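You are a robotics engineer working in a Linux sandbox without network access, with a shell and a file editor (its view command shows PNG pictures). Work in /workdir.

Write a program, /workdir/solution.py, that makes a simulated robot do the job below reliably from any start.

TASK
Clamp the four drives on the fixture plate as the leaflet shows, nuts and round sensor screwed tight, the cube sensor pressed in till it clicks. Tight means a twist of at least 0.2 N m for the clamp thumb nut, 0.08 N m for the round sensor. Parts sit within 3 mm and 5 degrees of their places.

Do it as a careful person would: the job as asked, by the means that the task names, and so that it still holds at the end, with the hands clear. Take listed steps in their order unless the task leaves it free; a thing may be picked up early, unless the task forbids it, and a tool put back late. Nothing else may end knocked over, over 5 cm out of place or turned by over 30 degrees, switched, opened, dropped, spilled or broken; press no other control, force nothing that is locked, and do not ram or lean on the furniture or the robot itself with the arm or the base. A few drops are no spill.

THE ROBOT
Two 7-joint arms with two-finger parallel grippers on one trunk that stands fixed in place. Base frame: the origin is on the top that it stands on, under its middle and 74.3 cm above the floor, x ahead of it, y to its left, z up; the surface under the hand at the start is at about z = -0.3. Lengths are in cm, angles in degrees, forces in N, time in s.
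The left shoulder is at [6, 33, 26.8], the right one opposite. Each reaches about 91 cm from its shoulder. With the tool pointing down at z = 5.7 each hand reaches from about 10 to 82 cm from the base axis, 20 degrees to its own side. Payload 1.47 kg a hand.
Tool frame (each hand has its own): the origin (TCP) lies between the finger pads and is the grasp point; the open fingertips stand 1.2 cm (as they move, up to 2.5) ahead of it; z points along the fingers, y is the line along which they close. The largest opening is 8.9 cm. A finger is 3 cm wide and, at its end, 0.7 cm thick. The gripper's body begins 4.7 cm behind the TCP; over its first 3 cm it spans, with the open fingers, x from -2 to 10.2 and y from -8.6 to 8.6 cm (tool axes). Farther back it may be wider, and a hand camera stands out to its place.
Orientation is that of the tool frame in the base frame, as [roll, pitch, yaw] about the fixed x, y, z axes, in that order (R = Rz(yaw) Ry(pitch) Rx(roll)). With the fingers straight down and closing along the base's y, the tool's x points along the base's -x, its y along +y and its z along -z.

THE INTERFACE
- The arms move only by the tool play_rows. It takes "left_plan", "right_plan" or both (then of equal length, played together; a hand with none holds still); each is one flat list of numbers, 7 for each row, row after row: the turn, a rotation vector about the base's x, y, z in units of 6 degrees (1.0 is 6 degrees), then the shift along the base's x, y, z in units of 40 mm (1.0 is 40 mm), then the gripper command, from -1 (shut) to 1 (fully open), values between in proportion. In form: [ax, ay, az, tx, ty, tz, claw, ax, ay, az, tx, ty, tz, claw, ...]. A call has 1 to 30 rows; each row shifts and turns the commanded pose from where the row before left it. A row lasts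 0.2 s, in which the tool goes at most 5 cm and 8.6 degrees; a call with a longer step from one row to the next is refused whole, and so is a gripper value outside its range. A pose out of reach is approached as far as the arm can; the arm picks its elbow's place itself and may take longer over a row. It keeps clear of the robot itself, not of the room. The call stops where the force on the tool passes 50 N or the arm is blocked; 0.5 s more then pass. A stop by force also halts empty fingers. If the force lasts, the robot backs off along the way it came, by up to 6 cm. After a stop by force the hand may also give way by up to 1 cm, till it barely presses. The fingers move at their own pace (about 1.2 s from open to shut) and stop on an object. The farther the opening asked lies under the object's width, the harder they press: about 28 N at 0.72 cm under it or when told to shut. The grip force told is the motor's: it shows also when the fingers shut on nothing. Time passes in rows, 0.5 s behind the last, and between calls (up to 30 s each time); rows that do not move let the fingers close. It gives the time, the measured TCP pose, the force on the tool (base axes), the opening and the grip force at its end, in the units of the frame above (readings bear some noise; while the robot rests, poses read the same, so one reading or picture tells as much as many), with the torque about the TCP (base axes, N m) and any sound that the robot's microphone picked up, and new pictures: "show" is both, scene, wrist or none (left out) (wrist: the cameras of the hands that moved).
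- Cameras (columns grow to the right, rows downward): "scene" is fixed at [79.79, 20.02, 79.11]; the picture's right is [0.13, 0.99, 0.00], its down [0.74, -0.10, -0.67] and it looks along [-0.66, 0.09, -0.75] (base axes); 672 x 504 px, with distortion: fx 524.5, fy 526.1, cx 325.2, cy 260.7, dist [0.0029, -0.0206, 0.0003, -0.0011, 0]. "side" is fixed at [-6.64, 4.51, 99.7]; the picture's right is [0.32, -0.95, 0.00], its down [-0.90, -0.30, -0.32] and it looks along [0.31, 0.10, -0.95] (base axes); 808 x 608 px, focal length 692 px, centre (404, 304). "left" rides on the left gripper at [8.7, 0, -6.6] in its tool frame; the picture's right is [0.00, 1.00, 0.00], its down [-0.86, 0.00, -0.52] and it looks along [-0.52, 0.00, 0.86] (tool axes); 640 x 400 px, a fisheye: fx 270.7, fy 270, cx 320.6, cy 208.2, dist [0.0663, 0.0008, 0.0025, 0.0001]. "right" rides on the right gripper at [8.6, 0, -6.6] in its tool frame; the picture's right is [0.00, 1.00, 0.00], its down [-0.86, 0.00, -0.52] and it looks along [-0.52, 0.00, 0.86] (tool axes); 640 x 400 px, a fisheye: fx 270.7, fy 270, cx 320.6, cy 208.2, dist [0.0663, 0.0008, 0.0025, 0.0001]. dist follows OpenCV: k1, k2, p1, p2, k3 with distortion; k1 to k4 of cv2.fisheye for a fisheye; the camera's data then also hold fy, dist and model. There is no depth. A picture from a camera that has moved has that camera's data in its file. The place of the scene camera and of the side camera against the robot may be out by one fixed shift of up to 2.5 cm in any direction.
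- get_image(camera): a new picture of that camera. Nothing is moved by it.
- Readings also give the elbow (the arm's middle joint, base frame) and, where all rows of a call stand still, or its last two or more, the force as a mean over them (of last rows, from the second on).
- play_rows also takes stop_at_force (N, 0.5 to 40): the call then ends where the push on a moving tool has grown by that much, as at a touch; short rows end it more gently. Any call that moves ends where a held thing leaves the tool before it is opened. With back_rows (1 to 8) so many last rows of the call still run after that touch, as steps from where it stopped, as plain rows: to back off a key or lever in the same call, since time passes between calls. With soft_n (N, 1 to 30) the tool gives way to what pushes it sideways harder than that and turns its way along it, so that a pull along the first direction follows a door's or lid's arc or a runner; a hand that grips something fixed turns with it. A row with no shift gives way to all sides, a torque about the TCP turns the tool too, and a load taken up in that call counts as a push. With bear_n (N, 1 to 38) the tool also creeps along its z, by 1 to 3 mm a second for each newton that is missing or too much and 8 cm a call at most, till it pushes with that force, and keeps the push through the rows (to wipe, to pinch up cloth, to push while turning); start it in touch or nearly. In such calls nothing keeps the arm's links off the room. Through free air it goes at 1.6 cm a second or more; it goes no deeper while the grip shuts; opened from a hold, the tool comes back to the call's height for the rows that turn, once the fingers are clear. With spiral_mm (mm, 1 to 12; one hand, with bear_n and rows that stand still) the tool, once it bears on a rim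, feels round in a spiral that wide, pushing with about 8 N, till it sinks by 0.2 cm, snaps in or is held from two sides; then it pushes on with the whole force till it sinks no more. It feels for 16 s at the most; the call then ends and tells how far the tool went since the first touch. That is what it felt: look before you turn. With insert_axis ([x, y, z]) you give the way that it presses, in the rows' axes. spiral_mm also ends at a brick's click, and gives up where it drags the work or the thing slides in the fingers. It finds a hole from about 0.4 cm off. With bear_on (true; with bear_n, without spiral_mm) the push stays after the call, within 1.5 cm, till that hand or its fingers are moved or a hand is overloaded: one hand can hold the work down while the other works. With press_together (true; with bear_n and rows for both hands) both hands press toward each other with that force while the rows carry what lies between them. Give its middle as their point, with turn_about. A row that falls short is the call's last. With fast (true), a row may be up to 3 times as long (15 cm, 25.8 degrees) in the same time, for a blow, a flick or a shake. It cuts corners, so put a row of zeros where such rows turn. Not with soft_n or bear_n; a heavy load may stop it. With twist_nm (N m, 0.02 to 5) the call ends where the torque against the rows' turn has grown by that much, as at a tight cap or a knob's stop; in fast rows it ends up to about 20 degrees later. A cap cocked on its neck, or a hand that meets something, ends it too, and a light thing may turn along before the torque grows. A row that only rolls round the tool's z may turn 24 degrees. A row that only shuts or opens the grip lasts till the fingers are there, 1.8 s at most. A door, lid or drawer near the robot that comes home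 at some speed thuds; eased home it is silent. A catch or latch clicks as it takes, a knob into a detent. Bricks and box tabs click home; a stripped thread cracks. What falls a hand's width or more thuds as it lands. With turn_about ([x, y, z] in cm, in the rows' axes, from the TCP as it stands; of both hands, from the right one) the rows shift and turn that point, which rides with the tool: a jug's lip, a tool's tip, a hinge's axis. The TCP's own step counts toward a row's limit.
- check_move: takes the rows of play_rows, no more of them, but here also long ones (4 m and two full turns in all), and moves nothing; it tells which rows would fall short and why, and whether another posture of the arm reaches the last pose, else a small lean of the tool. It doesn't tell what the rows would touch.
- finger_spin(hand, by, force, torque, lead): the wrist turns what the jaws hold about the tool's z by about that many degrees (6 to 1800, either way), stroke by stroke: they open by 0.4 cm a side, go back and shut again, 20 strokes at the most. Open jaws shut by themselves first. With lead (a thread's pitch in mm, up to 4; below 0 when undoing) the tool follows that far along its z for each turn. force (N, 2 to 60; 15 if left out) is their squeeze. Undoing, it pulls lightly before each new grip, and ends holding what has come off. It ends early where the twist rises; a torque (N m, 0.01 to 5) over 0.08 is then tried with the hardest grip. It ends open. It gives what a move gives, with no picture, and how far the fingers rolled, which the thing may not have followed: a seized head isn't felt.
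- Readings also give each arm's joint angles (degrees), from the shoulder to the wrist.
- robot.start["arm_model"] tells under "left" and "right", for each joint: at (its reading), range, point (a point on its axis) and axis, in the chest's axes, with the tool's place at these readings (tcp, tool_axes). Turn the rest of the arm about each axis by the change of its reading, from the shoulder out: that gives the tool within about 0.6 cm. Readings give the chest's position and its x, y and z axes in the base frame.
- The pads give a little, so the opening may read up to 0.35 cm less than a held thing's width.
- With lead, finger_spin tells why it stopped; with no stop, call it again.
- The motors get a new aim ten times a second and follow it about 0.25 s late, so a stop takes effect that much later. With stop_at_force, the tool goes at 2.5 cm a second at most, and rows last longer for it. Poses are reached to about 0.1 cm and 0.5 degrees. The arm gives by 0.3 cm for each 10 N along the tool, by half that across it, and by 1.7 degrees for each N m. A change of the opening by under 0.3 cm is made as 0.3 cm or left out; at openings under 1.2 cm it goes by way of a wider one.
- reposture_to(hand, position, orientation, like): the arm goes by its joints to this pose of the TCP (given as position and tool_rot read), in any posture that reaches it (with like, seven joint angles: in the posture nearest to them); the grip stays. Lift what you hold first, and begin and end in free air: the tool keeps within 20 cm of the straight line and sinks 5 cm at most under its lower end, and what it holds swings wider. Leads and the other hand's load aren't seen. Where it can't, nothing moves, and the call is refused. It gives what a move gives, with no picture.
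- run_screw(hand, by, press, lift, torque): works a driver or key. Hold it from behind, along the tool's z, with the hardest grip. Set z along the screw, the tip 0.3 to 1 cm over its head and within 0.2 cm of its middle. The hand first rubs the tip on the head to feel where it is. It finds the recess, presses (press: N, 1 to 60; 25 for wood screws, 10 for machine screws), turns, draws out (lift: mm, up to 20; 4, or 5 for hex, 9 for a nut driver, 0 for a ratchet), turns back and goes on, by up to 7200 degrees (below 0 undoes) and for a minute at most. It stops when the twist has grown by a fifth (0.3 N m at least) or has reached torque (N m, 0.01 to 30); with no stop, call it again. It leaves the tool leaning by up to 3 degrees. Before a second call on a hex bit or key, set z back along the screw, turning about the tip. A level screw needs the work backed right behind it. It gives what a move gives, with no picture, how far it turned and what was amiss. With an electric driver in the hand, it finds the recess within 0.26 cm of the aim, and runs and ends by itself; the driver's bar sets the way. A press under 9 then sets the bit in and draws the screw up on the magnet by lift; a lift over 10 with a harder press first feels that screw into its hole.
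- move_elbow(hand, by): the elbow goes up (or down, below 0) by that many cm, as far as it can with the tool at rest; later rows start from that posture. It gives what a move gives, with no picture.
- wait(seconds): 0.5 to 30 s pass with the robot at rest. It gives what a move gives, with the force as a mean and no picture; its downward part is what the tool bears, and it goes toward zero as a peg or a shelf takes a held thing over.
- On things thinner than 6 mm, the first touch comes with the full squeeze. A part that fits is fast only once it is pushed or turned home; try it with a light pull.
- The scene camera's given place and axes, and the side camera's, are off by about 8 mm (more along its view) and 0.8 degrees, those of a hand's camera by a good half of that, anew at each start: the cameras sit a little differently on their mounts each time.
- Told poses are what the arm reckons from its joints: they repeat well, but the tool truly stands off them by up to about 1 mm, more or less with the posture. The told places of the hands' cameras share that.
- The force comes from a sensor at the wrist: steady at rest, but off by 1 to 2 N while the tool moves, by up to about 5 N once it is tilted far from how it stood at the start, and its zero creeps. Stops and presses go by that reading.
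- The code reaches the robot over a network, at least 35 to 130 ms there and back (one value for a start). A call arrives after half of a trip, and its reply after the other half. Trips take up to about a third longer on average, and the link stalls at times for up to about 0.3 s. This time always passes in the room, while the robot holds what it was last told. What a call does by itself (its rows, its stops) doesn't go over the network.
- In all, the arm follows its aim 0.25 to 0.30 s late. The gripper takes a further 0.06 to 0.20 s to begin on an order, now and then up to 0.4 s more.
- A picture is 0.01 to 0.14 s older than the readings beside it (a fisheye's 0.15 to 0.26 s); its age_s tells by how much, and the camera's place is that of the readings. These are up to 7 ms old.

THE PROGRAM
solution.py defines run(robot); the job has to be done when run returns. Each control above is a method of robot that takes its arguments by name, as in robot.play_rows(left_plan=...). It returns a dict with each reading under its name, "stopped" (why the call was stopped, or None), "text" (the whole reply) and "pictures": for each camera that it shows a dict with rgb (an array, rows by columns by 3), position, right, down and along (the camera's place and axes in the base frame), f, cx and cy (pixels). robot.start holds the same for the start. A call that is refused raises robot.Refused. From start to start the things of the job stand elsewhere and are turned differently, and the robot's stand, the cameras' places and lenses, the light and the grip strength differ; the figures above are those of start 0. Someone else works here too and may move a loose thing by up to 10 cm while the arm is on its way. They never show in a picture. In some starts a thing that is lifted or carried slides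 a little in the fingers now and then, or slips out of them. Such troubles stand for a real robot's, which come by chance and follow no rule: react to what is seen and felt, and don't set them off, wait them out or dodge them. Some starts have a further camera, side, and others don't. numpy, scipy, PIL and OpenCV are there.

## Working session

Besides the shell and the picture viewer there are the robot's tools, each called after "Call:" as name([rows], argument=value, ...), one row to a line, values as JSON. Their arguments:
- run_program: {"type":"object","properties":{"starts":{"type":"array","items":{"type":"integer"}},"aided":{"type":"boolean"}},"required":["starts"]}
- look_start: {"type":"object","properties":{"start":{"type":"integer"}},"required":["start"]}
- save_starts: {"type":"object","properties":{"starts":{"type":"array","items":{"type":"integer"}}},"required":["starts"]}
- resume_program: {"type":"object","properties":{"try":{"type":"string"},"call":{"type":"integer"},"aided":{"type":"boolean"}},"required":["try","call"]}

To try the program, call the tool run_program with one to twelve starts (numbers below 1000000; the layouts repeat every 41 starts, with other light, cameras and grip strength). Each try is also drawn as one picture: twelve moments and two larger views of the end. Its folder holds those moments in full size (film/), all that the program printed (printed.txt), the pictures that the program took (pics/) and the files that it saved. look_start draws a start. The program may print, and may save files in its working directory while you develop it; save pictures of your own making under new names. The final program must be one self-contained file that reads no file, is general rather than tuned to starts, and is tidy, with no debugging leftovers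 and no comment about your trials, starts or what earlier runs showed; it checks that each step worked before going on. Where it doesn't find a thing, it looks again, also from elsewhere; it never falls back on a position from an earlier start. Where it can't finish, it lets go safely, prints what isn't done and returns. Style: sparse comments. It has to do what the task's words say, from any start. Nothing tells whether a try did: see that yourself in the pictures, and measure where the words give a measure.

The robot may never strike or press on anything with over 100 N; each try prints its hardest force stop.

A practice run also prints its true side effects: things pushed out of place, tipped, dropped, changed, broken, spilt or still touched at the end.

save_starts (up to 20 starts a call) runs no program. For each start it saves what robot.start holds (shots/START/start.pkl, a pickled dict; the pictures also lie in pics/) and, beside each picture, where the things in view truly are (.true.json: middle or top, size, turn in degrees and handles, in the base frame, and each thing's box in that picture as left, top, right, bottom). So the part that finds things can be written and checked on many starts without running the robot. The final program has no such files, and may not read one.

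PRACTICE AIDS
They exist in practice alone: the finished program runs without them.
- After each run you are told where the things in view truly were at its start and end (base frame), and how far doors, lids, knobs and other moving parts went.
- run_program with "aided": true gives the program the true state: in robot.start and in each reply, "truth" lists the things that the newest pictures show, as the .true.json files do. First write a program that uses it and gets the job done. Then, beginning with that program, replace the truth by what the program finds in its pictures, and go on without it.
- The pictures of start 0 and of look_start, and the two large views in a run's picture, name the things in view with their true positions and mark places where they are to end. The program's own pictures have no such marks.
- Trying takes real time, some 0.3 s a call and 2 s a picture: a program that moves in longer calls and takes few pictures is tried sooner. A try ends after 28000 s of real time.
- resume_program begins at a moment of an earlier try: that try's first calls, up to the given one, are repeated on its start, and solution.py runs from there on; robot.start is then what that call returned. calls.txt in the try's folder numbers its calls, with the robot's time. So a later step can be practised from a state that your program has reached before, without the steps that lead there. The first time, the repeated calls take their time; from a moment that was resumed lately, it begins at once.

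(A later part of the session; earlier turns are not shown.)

Call:
run_program(starts=[46,47,49,55,57,75,76,77,78,79,80,81], aided=true)

```text
start 46: the program ran to its end; ended at 1282 s after 540 calls; force stops 0; side effects: none; picture: runs/034_start46/film.png
truly, at the start (base frame, cm): fixture plate middle [28.1, 16.5, 4.7], turned -90.0 degrees; comb block middle [43.0, 36.1, 0.6], turned -159.0 degrees; comb block middle [42.0, 20.0, 0.6], turned -81.0 degrees; red test drive middle [26.6, 32.8, 3.2], turned -98.0 degrees; yellow test drive middle [27.3, 37.9, 3.2], turned -98.0 degrees; blue test drive middle [26.2, 30.2, 3.2], turned -98.0 degrees; green test drive middle [26.9, 35.3, 3.2], turned -98.0 degrees; spacer sleeve middle [38.6, 2.4, 3.4], turned -87.0 degrees; spacer sleeve middle [38.8, -3.2, 3.4], turned -87.0 degrees; clamp bar middle [10.4, 16.5, -0.1], turned -48.0 degrees; clamp thumb nut middle [43.1, -12.9, 0.1], turned 138.0 degrees; clamp thumb nut middle [16.4, 5.7, 0.1], turned 173.0 degrees; round sensor middle [19.2, -0.6, -0.1], turned 82.0 degrees; cube sensor middle [32.6, -9.5, -0.1], turned 66.0 degrees; peg board middle [32.5, -0.7, 0.2], turned -87.0 degrees; drive fixture leaflet middle [60.5, 16.5, 12.4], turned -90.0 degrees
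truly, at the end (base frame, cm): fixture plate middle [28.1, 16.4, 4.7], turned -91.0 degrees; comb block middle [23.1, 16.5, 1.9], turned -90.0 degrees; comb block middle [32.9, 16.3, 1.9], turned 90.0 degrees; red test drive middle [28.1, 20.4, 4.7], turned -91.0 degrees; yellow test drive middle [28.0, 17.7, 4.7], turned -91.0 degrees; blue test drive middle [28.0, 15.2, 4.7], turned -91.0 degrees; green test drive middle [28.1, 12.5, 4.7], turned -91.0 degrees; spacer sleeve middle [28.1, 23.6, 4.6], turned -90.0 degrees; spacer sleeve middle [28.0, 9.1, 4.6], turned -95.0 degrees; clamp bar middle [28.1, 16.3, 9.0], turned -91.0 degrees; clamp thumb nut middle [28.0, 9.2, 10.4], turned 108.0 degrees; clamp thumb nut middle [28.1, 23.6, 10.4], turned 149.0 degrees; round sensor middle [22.8, 9.1, 3.1], turned -24.0 degrees; cube sensor middle [28.1, 16.3, 10.5], turned 179.0 degrees
The fixture is built.

start 47: the program did not end by itself; ended at 71 s after 52 calls; force stops 0; side effects: none; picture: runs/034_start47/film.png
truly, at the start (base frame, cm): fixture plate middle [23.4, 46.2, 5.3], turned -177.0 degrees; comb block middle [38.4, 64.2, 1.2], turned 79.0 degrees; comb block middle [44.7, 46.1, 1.2], turned -90.0 degrees; red test drive middle [18.5, 63.3, 3.8], turned -129.0 degrees; yellow test drive middle [21.8, 67.4, 3.8], turned -129.0 degrees; blue test drive middle [16.9, 61.3, 3.8], turned -129.0 degrees; green test drive middle [20.2, 65.3, 3.8], turned -129.0 degrees; spacer sleeve middle [43.0, 32.6, 3.9], turned -97.0 degrees; spacer sleeve middle [42.3, 27.0, 3.9], turned -97.0 degrees; clamp bar middle [38.5, 48.1, 0.5], turned -98.0 degrees; clamp thumb nut middle [22.8, 31.3, 0.6], turned -82.0 degrees; clamp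 thumb nut middle [22.7, 23.6, 0.6], turned -43.0 degrees; round sensor middle [35.9, 29.6, 1.2], turned -82.0 degrees; cube sensor middle [35.1, 21.9, 0.5], turned -126.0 degrees; burn-in card leaflet middle [58.5, -6.2, 12.9], turned -93.0 degrees; memory strip middle [29.3, 10.2, 1.8], turned -3.0 degrees
truly, at the end (base frame, cm): fixture plate middle [23.4, 46.2, 5.3], turned -177.0 degrees; comb block middle [38.4, 64.2, 1.2], turned 79.0 degrees; comb block middle [44.7, 46.1, 1.2], turned -90.0 degrees; red test drive middle [18.5, 63.3, 3.8], turned -129.0 degrees; yellow test drive middle [21.8, 67.4, 3.8], turned -129.0 degrees; blue test drive middle [16.9, 61.3, 3.8], turned -129.0 degrees; green test drive middle [20.2, 65.3, 3.8], turned -129.0 degrees; spacer sleeve middle [43.0, 32.6, 3.9], turned -97.0 degrees; spacer sleeve middle [42.3, 27.0, 3.9], turned -97.0 degrees; clamp bar middle [38.5, 48.1, 0.5], turned -98.0 degrees; clamp thumb nut middle [22.8, 31.3, 0.6], turned -82.0 degrees; clamp thumb nut middle [22.7, 23.6, 0.6], turned -43.0 degrees; round sensor middle [35.9, 29.6, 1.2], turned -82.0 degrees; cube sensor middle [35.1, 21.9, 0.5], turned -126.0 degrees; drive holder middle [19.3, 64.3, 0.9], turned -129.0 degrees; peg board middle [36.5, 30.5, 0.8], turned -97.0 degrees

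start 49: the program ran to its end; ended at 1529 s after 706 calls; force stops 0; side effects: none; picture: runs/034_start49/film.png
truly, at the start (base frame, cm): fixture plate middle [23.0, 15.9, 5.3], turned 158.0 degrees; comb block middle [37.5, 7.0, 1.2], turned 69.0 degrees; comb block middle [45.8, 14.3, 1.2], turned 82.0 degrees; red test drive middle [27.2, 31.2, 3.8], turned -96.0 degrees; yellow test drive middle [27.7, 36.4, 3.8], turned -96.0 degrees; blue test drive middle [26.9, 28.7, 3.8], turned -96.0 degrees; green test drive middle [27.4, 33.8, 3.8], turned -96.0 degrees; spacer sleeve middle [35.2, -4.2, 3.9], turned -92.0 degrees; spacer sleeve middle [35.0, -9.8, 3.9], turned -92.0 degrees; clamp bar middle [40.4, 24.0, 0.5], turned 88.0 degrees; clamp thumb nut middle [8.4, 4.4, 0.6], turned -99.0 degrees; clamp thumb nut middle [22.9, -5.3, 1.2], turned -116.0 degrees; round sensor middle [44.0, 2.5, 0.5], turned 76.0 degrees; cube sensor middle [28.1, 1.8, 0.5], turned 63.0 degrees; drive fixture leaflet middle [58.4, 10.6, 12.9], turned -95.0 degrees; peg board middle [28.9, -6.8, 0.8], turned -92.0 degrees
truly, at the end (base frame, cm): fixture plate middle [23.0, 15.9, 5.3], turned 157.0 degrees; comb block middle [24.9, 20.4, 2.5], turned 157.0 degrees; comb block middle [21.1, 11.5, 2.5], turned -23.0 degrees; red test drive middle [26.6, 14.5, 5.3], turned 157.0 degrees; yellow test drive middle [24.1, 15.5, 5.3], turned 157.0 degrees; blue test drive middle [21.8, 16.5, 5.3], turned 157.0 degrees; green test drive middle [19.3, 17.5, 5.3], turned 157.0 degrees; spacer sleeve middle [29.7, 13.2, 5.1], turned -88.0 degrees; spacer sleeve middle [16.4, 18.8, 5.1], turned -83.0 degrees; clamp bar middle [23.0, 16.0, 9.6],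 turned 157.0 degrees; clamp thumb nut middle [16.4, 18.7, 10.9], turned -116.0 degrees; clamp thumb nut middle [29.7, 13.1, 10.9], turned -137.0 degrees; round sensor middle [18.3, 23.6, 3.6], turned -169.0 degrees; cube sensor middle [23.0, 16.0, 11.1], turned -113.0 degrees
Trying again: the clamp bar is no longer where it was.
The fixture is built.

start 55: the program ran to its end; ended at 1469 s after 668 calls; force stops 0; side effects: none; picture: runs/034_start55/film.png
truly, at the start (base frame, cm): fixture plate middle [20.3, 17.3, 5.0], turned 172.0 degrees; comb block middle [43.6, 21.9, 0.9], turned -115.0 degrees; comb block middle [42.0, 3.8, 0.9], turned 78.0 degrees; red test drive middle [27.0, 31.0, 3.5], turned -105.0 degrees; yellow test drive middle [28.3, 36.0, 3.5], turned -105.0 degrees; blue test drive middle [26.3, 28.5, 3.5], turned -105.0 degrees; green test drive middle [27.7, 33.5, 3.5], turned -105.0 degrees; spacer sleeve middle [32.3, -1.1, 3.6], turned -95.0 degrees; spacer sleeve middle [31.9, -6.7, 3.6], turned -95.0 degrees; clamp bar middle [36.9, 18.8, 0.2], turned -97.0 degrees; clamp thumb nut middle [13.8, -7.8, 0.3], turned -132.0 degrees; clamp thumb nut middle [26.3, -10.2, 0.3], turned -138.0 degrees; round sensor middle [33.8, 5.1, 0.2], turned 124.0 degrees; cube sensor middle [14.4, 6.3, 0.2], turned -150.0 degrees; drive holder middle [27.3, 32.3, 0.6], turned -105.0 degrees; peg board middle [25.9, -3.4, 0.5], turned -95.0 degrees
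truly, at the end (base frame, cm): fixture plate middle [23.8, 17.0, 5.0], turned 171.0 degrees; comb block middle [24.6, 21.8, 2.2], turned 171.0 degrees; comb block middle [23.0, 12.2, 2.2], turned -9.0 degrees; red test drive middle [27.6, 16.4, 5.0], turned 171.0 degrees; yellow test drive middle [25.1, 16.8, 5.0], turned 171.0 degrees; blue test drive middle [22.5, 17.2, 5.0], turned 171.0 degrees; green test drive middle [20.0, 17.6, 5.0], turned 171.0 degrees; spacer sleeve middle [31.0, 15.9, 4.8], turned -99.0 degrees; spacer sleeve middle [16.7, 18.2, 4.8], turned -99.0 degrees; clamp bar middle [23.8, 17.1, 9.3], turned -9.0 degrees; clamp thumb nut middle [16.7, 18.2, 10.6], turned 179.0 degrees; clamp thumb nut middle [30.9, 15.9, 10.6], turned -173.0 degrees; round sensor middle [17.3, 23.3, 3.3], turned -157.0 degrees; cube sensor middle [23.8, 17.1, 10.8], turned -99.0 degrees
The fixture is built.

start 57: the program ran to its end; ended at 2076 s after 1030 calls; force stops 0; side effects: none; picture: runs/034_start57/film.png
truly, at the start (base frame, cm): fixture plate middle [28.1, 12.4, 5.2], turned -88.0 degrees; comb block middle [44.7, 27.3, 1.1], turned 97.0 degrees; comb block middle [44.9, 5.0, 1.1], turned 96.0 degrees; red test drive middle [28.3, 29.7, 3.7], turned -92.0 degrees; yellow test drive middle [28.6, 34.9, 3.7], turned -92.0 degrees; blue test drive middle [28.2, 27.1, 3.7], turned -92.0 degrees; green test drive middle [28.4, 32.3, 3.7], turned -92.0 degrees; spacer sleeve middle [38.2, -0.6, 3.9], turned -82.0 degrees; spacer sleeve middle [39.0, -6.2, 3.9], turned -82.0 degrees; clamp bar middle [39.7, 20.4, 0.4], turned -93.0 degrees; clamp thumb nut middle [12.8, 0.5, 0.6], turned -176.0 degrees; clamp thumb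 nut middle [43.4, -15.2, 0.6], turned -31.0 degrees; round sensor middle [18.5, -2.0, 0.5], turned 113.0 degrees; cube sensor middle [15.0, 12.7, 0.4], turned 100.0 degrees; peg board middle [32.4, -4.3, 0.7], turned -82.0 degrees; drive holder middle [28.4, 31.0, 0.8], turned -92.0 degrees
truly, at the end (base frame, cm): fixture plate middle [28.2, 12.5, 5.2], turned -89.0 degrees; comb block middle [23.3, 12.4, 2.4], turned -89.0 degrees; comb block middle [33.0, 12.6, 2.4], turned 91.0 degrees; red test drive middle [28.1, 16.5, 5.2], turned -89.0 degrees; yellow test drive middle [28.1, 13.8, 5.2], turned -89.0 degrees; blue test drive middle [28.1, 11.3, 5.2], turned -89.0 degrees; green test drive middle [28.2, 8.6, 5.2], turned -89.0 degrees; spacer sleeve middle [28.0, 19.7, 5.1], turned -88.0 degrees; spacer sleeve middle [28.4, 5.4, 5.1], turned -82.0 degrees; clamp bar middle [28.2, 12.5, 9.5], turned -89.0 degrees; clamp thumb nut middle [28.3, 5.3, 10.9], turned 171.0 degrees; clamp thumb nut middle [28.0, 19.7, 10.9], turned -41.0 degrees; round sensor middle [23.1, 5.0, 3.6], turned 13.0 degrees; cube sensor middle [21.8, -39.7, 0.7], turned -47.0 degrees
Trying again: the clamp bar is no longer where it was.
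Trying again: the cube sensor slipped out of the fingers.
Trying again: the cube sensor is not to be seen.
Trying again: the cube sensor is not to be seen.
Trying again: the cube sensor is not to be seen.
Trying again: the cube sensor is not to be seen.
Trying again: the cube sensor is not to be seen.
Trying again: the cube sensor is not to be seen.
Trying again: the cube sensor is not to be seen.
Trying again: the cube sensor is not to be seen.
Trying again: the cube sensor is not to be seen.
Stopping: the cube sensor is not to be seen.
Not done: cube sensor.

start 75: the program ran to its end; ended at 1467 s after 633 calls; force stops 0; side effects: none; picture: runs/034_start75/film.png
truly, at the start (base frame, cm): fixture plate middle [27.0, 11.8, 5.2], turned -93.0 degrees; comb block middle [46.0, 10.8, 1.1], turned -86.0 degrees; comb block middle [44.3, -13.8, 1.1], turned 74.0 degrees; red test drive middle [24.3, 28.0, 3.7], turned -95.0 degrees; yellow test drive middle [24.7, 33.2, 3.7], turned -95.0 degrees; blue test drive middle [24.1, 25.4, 3.7], turned -95.0 degrees; green test drive middle [24.5, 30.6, 3.7], turned -95.0 degrees; spacer sleeve middle [35.7, -4.4, 3.9], turned -98.0 degrees; spacer sleeve middle [34.9, -10.0, 3.9], turned -98.0 degrees; clamp bar middle [39.9, 12.4, 0.4], turned -102.0 degrees; clamp thumb nut middle [15.0, 13.1, 0.6], turned 177.0 degrees; clamp thumb nut middle [6.8, 7.6, 0.6], turned -146.0 degrees; round sensor middle [14.0, 8.6, 0.5], turned 120.0 degrees; cube sensor middle [23.1, 0.4, 0.7], turned 85.0 degrees; drive fixture leaflet middle [59.4, 9.9, 12.9], turned -93.0 degrees; peg board middle [29.1, -6.3, 0.7], turned -98.0 degrees
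truly, at the end (base frame, cm): fixture plate middle [26.9, 11.9, 5.2], turned -94.0 degrees; comb block middle [22.0, 12.3, 2.4], turned -94.0 degrees; comb block middle [31.8, 11.4, 2.4], turned 85.0 degrees; red test drive middle [27.3, 15.7, 5.2], turned -95.0 degrees; yellow test drive middle [27.1, 13.2, 5.2], turned -95.0 degrees; blue test drive middle [26.9, 10.6, 5.2], turned -95.0 degrees; green test drive middle [26.6, 8.0, 5.2], turned -95.0 degrees; spacer sleeve middle [27.5, 19.0, 5.1], turned -90.0 degrees; spacer sleeve middle [26.3, 4.7, 5.1], turned -88.0 degrees; clamp bar middle [27.0, 11.8, 9.5], turned -95.0 degrees; clamp thumb nut middle [27.4, 19.1, 10.9], turned -157.0 degrees; clamp thumb nut middle [26.3, 4.7, 10.9], turned -170.0 degrees; round sensor middle [21.1, 4.9, 3.6], turned 60.0 degrees; cube sensor middle [27.0, 11.8, 11.0], turned -95.0 degrees
Trying again: the first thumb nut is not seen in its seat.
The fixture is built.

start 76: the program ran to its end; ended at 1545 s after 761 calls; force stops 0; side effects: none; picture: runs/034_start76/film.png
truly, at the start (base frame, cm): fixture plate middle [17.8, 18.5, 4.8], turned 4.0 degrees; comb block middle [35.7, 37.4, 0.7], turned -86.0 degrees; comb block middle [43.7, 19.6, 0.7], turned -87.0 degrees; red test drive middle [21.8, 36.0, 3.3], turned -106.0 degrees; yellow test drive middle [23.2, 41.0, 3.3], turned -106.0 degrees; blue test drive middle [21.1, 33.5, 3.3], turned -106.0 degrees; green test drive middle [22.5, 38.5, 3.3], turned -106.0 degrees; spacer sleeve middle [36.7, 6.9, 3.5], turned -92.0 degrees; spacer sleeve middle [36.4, 1.3, 3.5], turned -92.0 degrees; clamp bar middle [37.4, 21.4, 0.0], turned -85.0 degrees; clamp thumb nut middle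 [43.9, 5.3, 0.2], turned 80.0 degrees; clamp thumb nut middle [42.3, -3.2, 0.2], turned -175.0 degrees; round sensor middle [15.3, 7.3, 0.0], turned 128.0 degrees; cube sensor middle [33.0, 14.3, 0.0], turned -178.0 degrees; peg board middle [30.4, 4.3, 0.3], turned -92.0 degrees; drive fixture leaflet middle [56.2, 23.2, 12.5], turned -84.0 degrees
truly, at the end (base frame, cm): fixture plate middle [17.9, 18.5, 4.8], turned 5.0 degrees; comb block middle [18.4, 13.6, 2.0], turned 5.0 degrees; comb block middle [17.6, 23.3, 2.0], turned -175.0 degrees; red test drive middle [14.2, 18.1, 4.8], turned 5.0 degrees; yellow test drive middle [16.7, 18.3, 4.8], turned 4.0 degrees; blue test drive middle [19.3, 18.6, 4.8], turned 5.0 degrees; green test drive middle [21.9, 18.9, 4.8], turned 5.0 degrees; spacer sleeve middle [10.8, 17.8, 4.7], turned -83.0 degrees; spacer sleeve middle [25.1, 19.1, 4.7], turned -80.0 degrees; clamp bar middle [18.0, 18.4, 9.1], turned 5.0 degrees; clamp thumb nut middle [25.1, 19.1, 10.5], turned 71.0 degrees; clamp thumb nut middle [10.8, 17.9, 10.5], turned 154.0 degrees; round sensor middle [25.8, 13.9, 3.2], turned 113.0 degrees; cube sensor middle [18.0, 18.4, 10.6], turned -85.0 degrees
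Trying again: the round sensor slipped out of the fingers.
Trying again: the second comb slipped out of the fingers.
Trying again: the green drive is not seen in its seat.
The fixture is built.

start 77: the program ran to its end; ended at 1481 s after 656 calls; force stops 0; side effects: none; picture: runs/034_start77/film.png
truly, at the start (base frame, cm): fixture plate middle [26.0, 12.9, 5.6], turned 166.0 degrees; comb block middle [48.2, 16.5, 1.5], turned -112.0 degrees; comb block middle [42.9, 28.9, 1.5], turned -31.0 degrees; red test drive middle [29.9, 27.4, 4.1], turned -92.0 degrees; yellow test drive middle [30.0, 32.6, 4.1], turned -92.0 degrees; blue test drive middle [29.8, 24.8, 4.1], turned -92.0 degrees; green test drive middle [29.9, 30.0, 4.1], turned -92.0 degrees; spacer sleeve middle [26.5, -5.3, 4.2], turned -98.0 degrees; spacer sleeve middle [25.8, -10.9, 4.2], turned -98.0 degrees; clamp bar middle [40.9, 14.8, 0.8], turned -100.0 degrees; clamp thumb nut middle [37.0, -3.1, 0.9], turned -8.0 degrees; clamp thumb nut middle [51.1, -14.7, 0.9], turned -55.0 degrees; round sensor middle [25.7, 0.5, 0.8], turned -134.0 degrees; cube sensor middle [10.4, -4.4, 1.1], turned 156.0 degrees; drive holder middle [29.9, 28.7, 1.2], turned -92.0 degrees; peg board middle [20.0, -7.2, 1.1], turned -98.0 degrees
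truly, at the end (base frame, cm): fixture plate middle [25.8, 13.4, 5.6], turned 164.0 degrees; comb block middle [27.2, 18.0, 2.8], turned 164.0 degrees; comb block middle [24.5, 8.7, 2.8], turned -16.0 degrees; red test drive middle [29.7, 12.3, 5.6], turned 164.0 degrees; yellow test drive middle [27.1, 13.0, 5.6], turned 163.0 degrees; blue test drive middle [24.6, 13.7, 5.6], turned 163.0 degrees; green test drive middle [22.1, 14.4, 5.6], turned 163.0 degrees; spacer sleeve middle [32.7, 11.4, 5.4], turned -99.0 degrees; spacer sleeve middle [18.9, 15.4, 5.4], turned -106.0 degrees; clamp bar middle [25.9, 13.3, 9.9], turned -16.0 degrees; clamp thumb nut middle [32.8, 11.5, 11.2], turned -53.0 degrees; clamp thumb nut middle [18.9, 15.4, 11.2], turned -88.0 degrees; round sensor middle [20.2, 20.5, 4.0], turned 119.0 degrees; cube sensor middle [25.9, 13.3, 11.4], turned 74.0 degrees
Trying again: the fingers did not close on the round sensor.
Trying again: the round sensor is not fast yet.
Trying again: the second thumb nut is not seen in its seat.
The fixture is built.

start 78: the program ran to its end; ended at 1452 s after 649 calls; force stops 0; side effects: none; picture: runs/034_start78/film.png
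truly, at the start (base frame, cm): fixture plate middle [26.8, 22.4, 4.9], turned -83.0 degrees; comb block middle [40.3, 41.6, 0.8], turned -107.0 degrees; comb block middle [46.0, 7.8, 0.8], turned 134.0 degrees; red test drive middle [24.4, 37.1, 3.4], turned -83.0 degrees; yellow test drive middle [23.8, 42.3, 3.4], turned -83.0 degrees; blue test drive middle [24.8, 34.5, 3.4], turned -83.0 degrees; green test drive middle [24.1, 39.7, 3.4], turned -83.0 degrees; spacer sleeve middle [36.7, 8.7, 3.5], turned -84.0 degrees; spacer sleeve middle [37.2, 3.1, 3.5], turned -84.0 degrees; clamp bar middle [39.5, 22.5, 0.1], turned -88.0 degrees; clamp thumb nut middle [15.0, 20.8, 0.2], turned 172.0 degrees; clamp thumb nut middle [45.7, 20.4, 0.2], turned -153.0 degrees; round sensor middle [12.9, -4.4, 0.1], turned 141.0 degrees; cube sensor middle [33.3, 9.2, 0.7], turned 25.0 degrees; peg board middle [30.8, 5.3, 0.4], turned -84.0 degrees; memory strip middle [32.8, -7.3, 1.4], turned 7.0 degrees
truly, at the end (base frame, cm): fixture plate middle [26.7, 22.5, 4.9], turned -84.0 degrees; comb block middle [21.8, 22.0, 2.1], turned -84.0 degrees; comb block middle [31.5, 22.9, 2.1], turned 95.0 degrees; red test drive middle [26.3, 26.3, 4.9], turned -85.0 degrees; yellow test drive middle [26.4, 23.8, 4.9], turned -85.0 degrees; blue test drive middle [26.8, 21.2, 4.9], turned -85.0 degrees; green test drive middle [27.0, 18.6, 4.9], turned -85.0 degrees; spacer sleeve middle [26.0, 29.6, 4.7], turned -86.0 degrees; spacer sleeve middle [27.3, 15.3, 4.7], turned -87.0 degrees; clamp bar middle [26.7, 22.5, 9.2], turned -84.0 degrees; clamp thumb nut middle [27.4, 15.3, 10.5], turned 161.0 degrees; clamp thumb nut middle [25.9, 29.6, 10.5], turned -154.0 degrees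; round sensor middle [22.2, 14.6, 3.2], turned -147.0 degrees; cube sensor middle [26.7, 22.5, 10.7], turned -84.0 degrees
Trying again: the round sensor slipped out of the fingers.
Trying again: the first comb is no longer where it was.
Trying again: the cube sensor slipped out of the fingers.
The fixture is built.

start 79: the program ran to its end; ended at 1404 s after 644 calls; force stops 0; side effects: none; picture: runs/034_start79/film.png
truly, at the start (base frame, cm): fixture plate middle [25.8, 22.7, 5.1], turned -87.0 degrees; comb block middle [38.8, 39.8, 1.0], turned -100.0 degrees; comb block middle [42.9, 17.7, 1.0], turned 102.0 degrees; red test drive middle [22.8, 38.7, 3.6], turned -98.0 degrees; yellow test drive middle [23.6, 43.9, 3.6], turned -98.0 degrees; blue test drive middle [22.4, 36.1, 3.6], turned -98.0 degrees; green test drive middle [23.2, 41.3, 3.6], turned -98.0 degrees; spacer sleeve middle [37.1, 6.9, 3.7], turned -87.0 degrees; spacer sleeve middle [37.5, 1.3, 3.7], turned -87.0 degrees; clamp bar middle [36.6, 22.5, 0.3], turned -90.0 degrees; clamp thumb nut middle [12.5, 10.0, 0.4], turned -93.0 degrees; clamp thumb nut middle [16.1, 3.3, 0.4], turned -44.0 degrees; round sensor middle [42.7, -4.2, 0.3], turned 101.0 degrees; cube sensor middle [26.0, -2.4, 0.6], turned -87.0 degrees; memory strip middle [29.9, -7.3, 1.6], turned 3.0 degrees; peg board middle [31.1, 3.7, 0.6], turned -87.0 degrees
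truly, at the end (base frame, cm): fixture plate middle [25.9, 22.7, 5.1], turned -87.0 degrees; comb block middle [21.1, 22.4, 2.3], turned -87.0 degrees; comb block middle [30.8, 23.0, 2.3], turned 93.0 degrees; red test drive middle [25.8, 26.5, 5.1], turned -87.0 degrees; yellow test drive middle [26.0, 23.9, 5.1], turned -86.0 degrees; blue test drive middle [26.1, 21.4, 5.1], turned -87.0 degrees; green test drive middle [26.3, 18.8, 5.1], turned -87.0 degrees; spacer sleeve middle [25.5, 29.9, 4.9], turned -85.0 degrees; spacer sleeve middle [26.4, 15.4, 4.9], turned -87.0 degrees; clamp bar middle [26.0, 22.6, 9.4], turned -87.0 degrees; clamp thumb nut middle [25.5, 29.8, 10.7], turned -99.0 degrees; clamp thumb nut middle [26.3, 15.5, 10.7], turned -50.0 degrees; round sensor middle [21.2, 15.0, 3.4], turned -57.0 degrees; cube sensor middle [26.0, 22.6, 10.9], turned -87.0 degrees
Trying again: the round sensor slipped out of the fingers.
The fixture is built.

start 80: the program ran to its end; ended at 1932 s after 1289 calls; force stops 0; side effects: none; picture: runs/034_start80/film.png
truly, at the start (base frame, cm): fixture plate middle [29.2, 10.0, 5.4], turned -95.0 degrees; comb block middle [46.8, 16.9, 1.3], turned 94.0 degrees; comb block middle [44.6, -14.6, 1.3], turned 96.0 degrees; red test drive middle [27.4, 25.6, 3.9], turned -96.0 degrees; yellow test drive middle [27.9, 30.7, 3.9], turned -96.0 degrees; blue test drive middle [27.1, 23.0, 3.9], turned -96.0 degrees; green test drive middle [27.7, 28.2, 3.9], turned -96.0 degrees; spacer sleeve middle [35.1, -4.1, 4.0], turned -89.0 degrees; spacer sleeve middle [35.2, -9.7, 4.0], turned -89.0 degrees; clamp bar middle [40.5, 8.9, 0.6], turned -97.0 degrees; clamp thumb nut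 middle [11.1, -4.8, 0.7], turned -84.0 degrees; clamp thumb nut middle [30.6, -8.7, 1.3], turned 159.0 degrees; round sensor middle [44.4, -3.1, 0.6], turned 139.0 degrees; cube sensor middle [15.2, -7.2, 0.6], turned 67.0 degrees; drive fixture leaflet middle [60.3, -0.3, 13.0], turned -95.0 degrees; peg board middle [28.9, -6.9, 0.9], turned -89.0 degrees
truly, at the end (base frame, cm): fixture plate middle [29.1, 10.0, 5.4], turned -94.0 degrees; comb block middle [34.0, 9.6, 2.6], turned 86.0 degrees; comb block middle [24.2, 10.3, 2.6], turned -94.0 degrees; red test drive middle [29.4, 13.8, 5.4], turned -94.0 degrees; yellow test drive middle [29.1, 11.2, 5.4], turned -94.0 degrees; blue test drive middle [29.0, 8.7, 5.4], turned -94.0 degrees; green test drive middle [28.8, 6.1, 6.2], turned -93.0 degrees; spacer sleeve middle [29.6, 17.1, 5.2], turned -92.0 degrees; spacer sleeve middle [28.5, 2.9, 5.2], turned -87.0 degrees; clamp bar middle [29.2, 10.1, 10.5], turned -94.0 degrees; clamp thumb nut middle [11.1, -4.8, 0.7], turned -84.0 degrees; clamp thumb nut middle [30.6, -8.7, 1.3], turned 159.0 degrees; round sensor middle [23.4, 3.0, 3.7], turned 97.0 degrees; cube sensor middle [15.2, -7.2, 0.6], turned 67.0 degrees
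Trying again: the clamp bar is not seen in its seat.
Trying again: the clamp bar is not seen in its seat.
Trying again: the clamp bar is not seen in its seat.
Trying again: the clamp bar is not seen in its seat.
Trying again: the clamp bar does not go into its seat.
Trying again: the clamp bar does not go into its seat.
Trying again: the clamp bar does not go into its seat.
Trying again: the clamp bar is not seen in its seat.
Trying again: the clamp bar does not go into its seat.
Trying again: the clamp bar is not seen in its seat.
Stopping: the clamp bar is not seen in its seat.
Not done: clamp bar, first thumb nut, second thumb nut, cube sensor.

start 81: the program ran to its end; ended at 1294 s after 566 calls; force stops 0; side effects: none; picture: runs/034_start81/film.png
truly, at the start (base frame, cm): fixture plate middle [30.4, 15.7, 5.0], turned 94.0 degrees; comb block middle [50.2, 21.9, 0.9], turned 79.0 degrees; comb block middle [45.0, -3.7, 0.9], turned -88.0 degrees; red test drive middle [32.4, 31.0, 3.5], turned -93.0 degrees; yellow test drive middle [32.6, 36.2, 3.5], turned -93.0 degrees; blue test drive middle [32.3, 28.4, 3.5], turned -93.0 degrees; green test drive middle [32.5, 33.6, 3.5], turned -93.0 degrees; spacer sleeve middle [31.3, 1.1, 3.7], turned -72.0 degrees; spacer sleeve middle [33.0, -4.3, 3.7], turned -72.0 degrees; clamp bar middle [42.3, 13.3, 0.2], turned -99.0 degrees; clamp thumb nut middle [18.9, -8.0, 1.0], turned -95.0 degrees; clamp thumb nut middle [39.6, -9.0, 0.4], turned -139.0 degrees; round sensor middle [44.9, 30.8, 0.3], turned 37.0 degrees; cube sensor middle [17.0, 20.2, 0.2], turned -125.0 degrees; drive fixture leaflet middle [63.0, 10.4, 12.7], turned -92.0 degrees; peg board middle [26.3, -3.5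, 0.5], turned -72.0 degrees
truly, at the end (base frame, cm): fixture plate middle [30.3, 15.7, 5.0], turned 94.0 degrees; comb block middle [25.4, 15.3, 2.2], turned -86.0 degrees; comb block middle [35.1, 16.0, 2.2], turned 94.0 degrees; red test drive middle [30.5, 11.8, 5.0], turned 94.0 degrees; yellow test drive middle [30.3, 14.4, 5.0], turned 94.0 degrees; blue test drive middle [30.1, 16.9, 5.0], turned 94.0 degrees; green test drive middle [30.0, 19.5, 5.0], turned 94.0 degrees; spacer sleeve middle [30.8, 8.5, 4.9], turned -93.0 degrees; spacer sleeve middle [29.8, 22.8, 4.9], turned -82.0 degrees; clamp bar middle [30.3, 15.7, 9.4], turned -86.0 degrees; clamp thumb nut middle [30.8, 8.5, 10.7], turned -126.0 degrees; clamp thumb nut middle [29.8, 22.9, 10.7], turned -147.0 degrees; round sensor middle [35.0, 23.4, 3.4], turned 103.0 degrees; cube sensor middle [30.3, 15.7, 10.8], turned -86.0 degrees
The fixture is built.
```

```bash
cd /workdir && ls && ls runs | tail -15 && ls runs/034_start47 && cat runs/034_start47/printed.txt | tail -20; tail -30 runs/034_start47/calls.txt; wc -l src/*
```

```text
__pycache__
ba0.py
base0.py
build.py
cams1.pkl
dev_log.py
dev_truth.py
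dv.py
e2.py
ed.py
exp_arm.py
exp_drag.py
exp_drop.py
exp_flip.py
exp_nut.py
fails.py
lb.sh
lc.sh
lg.sh
ls.sh
m2.py
m3.py
meas.py
mk.sh
mont.py
mounts.pkl
mv.py
pics
plot_lay.py
resume.py
runs
sh.py
shots
solution.py
src
src_016
src_022
src_024
src_029
start0
t1.py
t10.py
t11.py
t12.py
t13.py
t14.py
t15.py
t16.py
t17.py
t18.py
t19.py
t2.py
t20.py
t21.py
t22.py
t23.py
t24.py
t25.py
t26.py
t27.py
t28.py
t29.py
t3.py
t30.py
t31.py
t32.py
t33.py
t34.py
t35.py
t36.py
t37.py
t37b.py
t38.py
t39.py
t4.py
t40.py
t41.py
t42.py
t43.py
t44.py
t45.py
t46.py
t47.py
t48.py
t49.py
t5.py
t50.py
t51.py
t52.py
t53.py
t54.py
t55.py
t56.py
t57.py
t58.py
t59.py
t6.py
t60.py
t61.py
t62.py
t63.py
t64.py
t65.py
t66.py
t67.py
t68.py
t69.py
t7.py
t70.py
t71.py
t71b.py
t72.py
t73.py
t74.py
t75.py
t76.py
t77.py
t78.py
t79.py
t8.py
t9.py
tr.py
v
x1.py
x2.py
x3.py
x4.py
x5.py
x6.py
033_start2
033_start3
033_start7
034_start46
034_start47
034_start49
034_start55
034_start57
034_start75
034_start76
034_start77
034_start78
034_start79
034_start80
034_start81
calls.txt
film
film.png
log.txt
pics
printed.txt
solution.py
23 31.4 s get_image
24 33.3 s reposture_to
25 34.4 s wait
26 34.4 s get_image
27 37.3 s reposture_to
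28 38.3 s wait
29 38.4 s get_image
30 39.6 s reposture_to
31 40.7 s wait
32 40.8 s get_image
33 42.7 s reposture_to
34 43.8 s wait
35 43.8 s get_image
36 46.5 s reposture_to
37 47.6 s wait
38 47.6 s get_image
39 51.5 s reposture_to
40 53.6 s reposture_to
41 55.5 s reposture_to
42 56.5 s wait
43 56.6 s get_image
44 59.1 s reposture_to
45 60.2 s wait
46 60.2 s get_image
47 62.6 s reposture_to
48 63.6 s wait
49 63.7 s get_image
50 69.4 s reposture_to
51 70.4 s wait
52 70.5 s get_image
    99 src/a_geom.py
   110 src/b_arm.py
   247 src/c_shapes.py
   327 src/d_vision.py
   141 src/f_world.py
   281 src/g_motion.py
   248 src/h_finding.py
   249 src/k_grasps.py
   207 src/m_looking.py
   332 src/n_job.py
  2241 total
```

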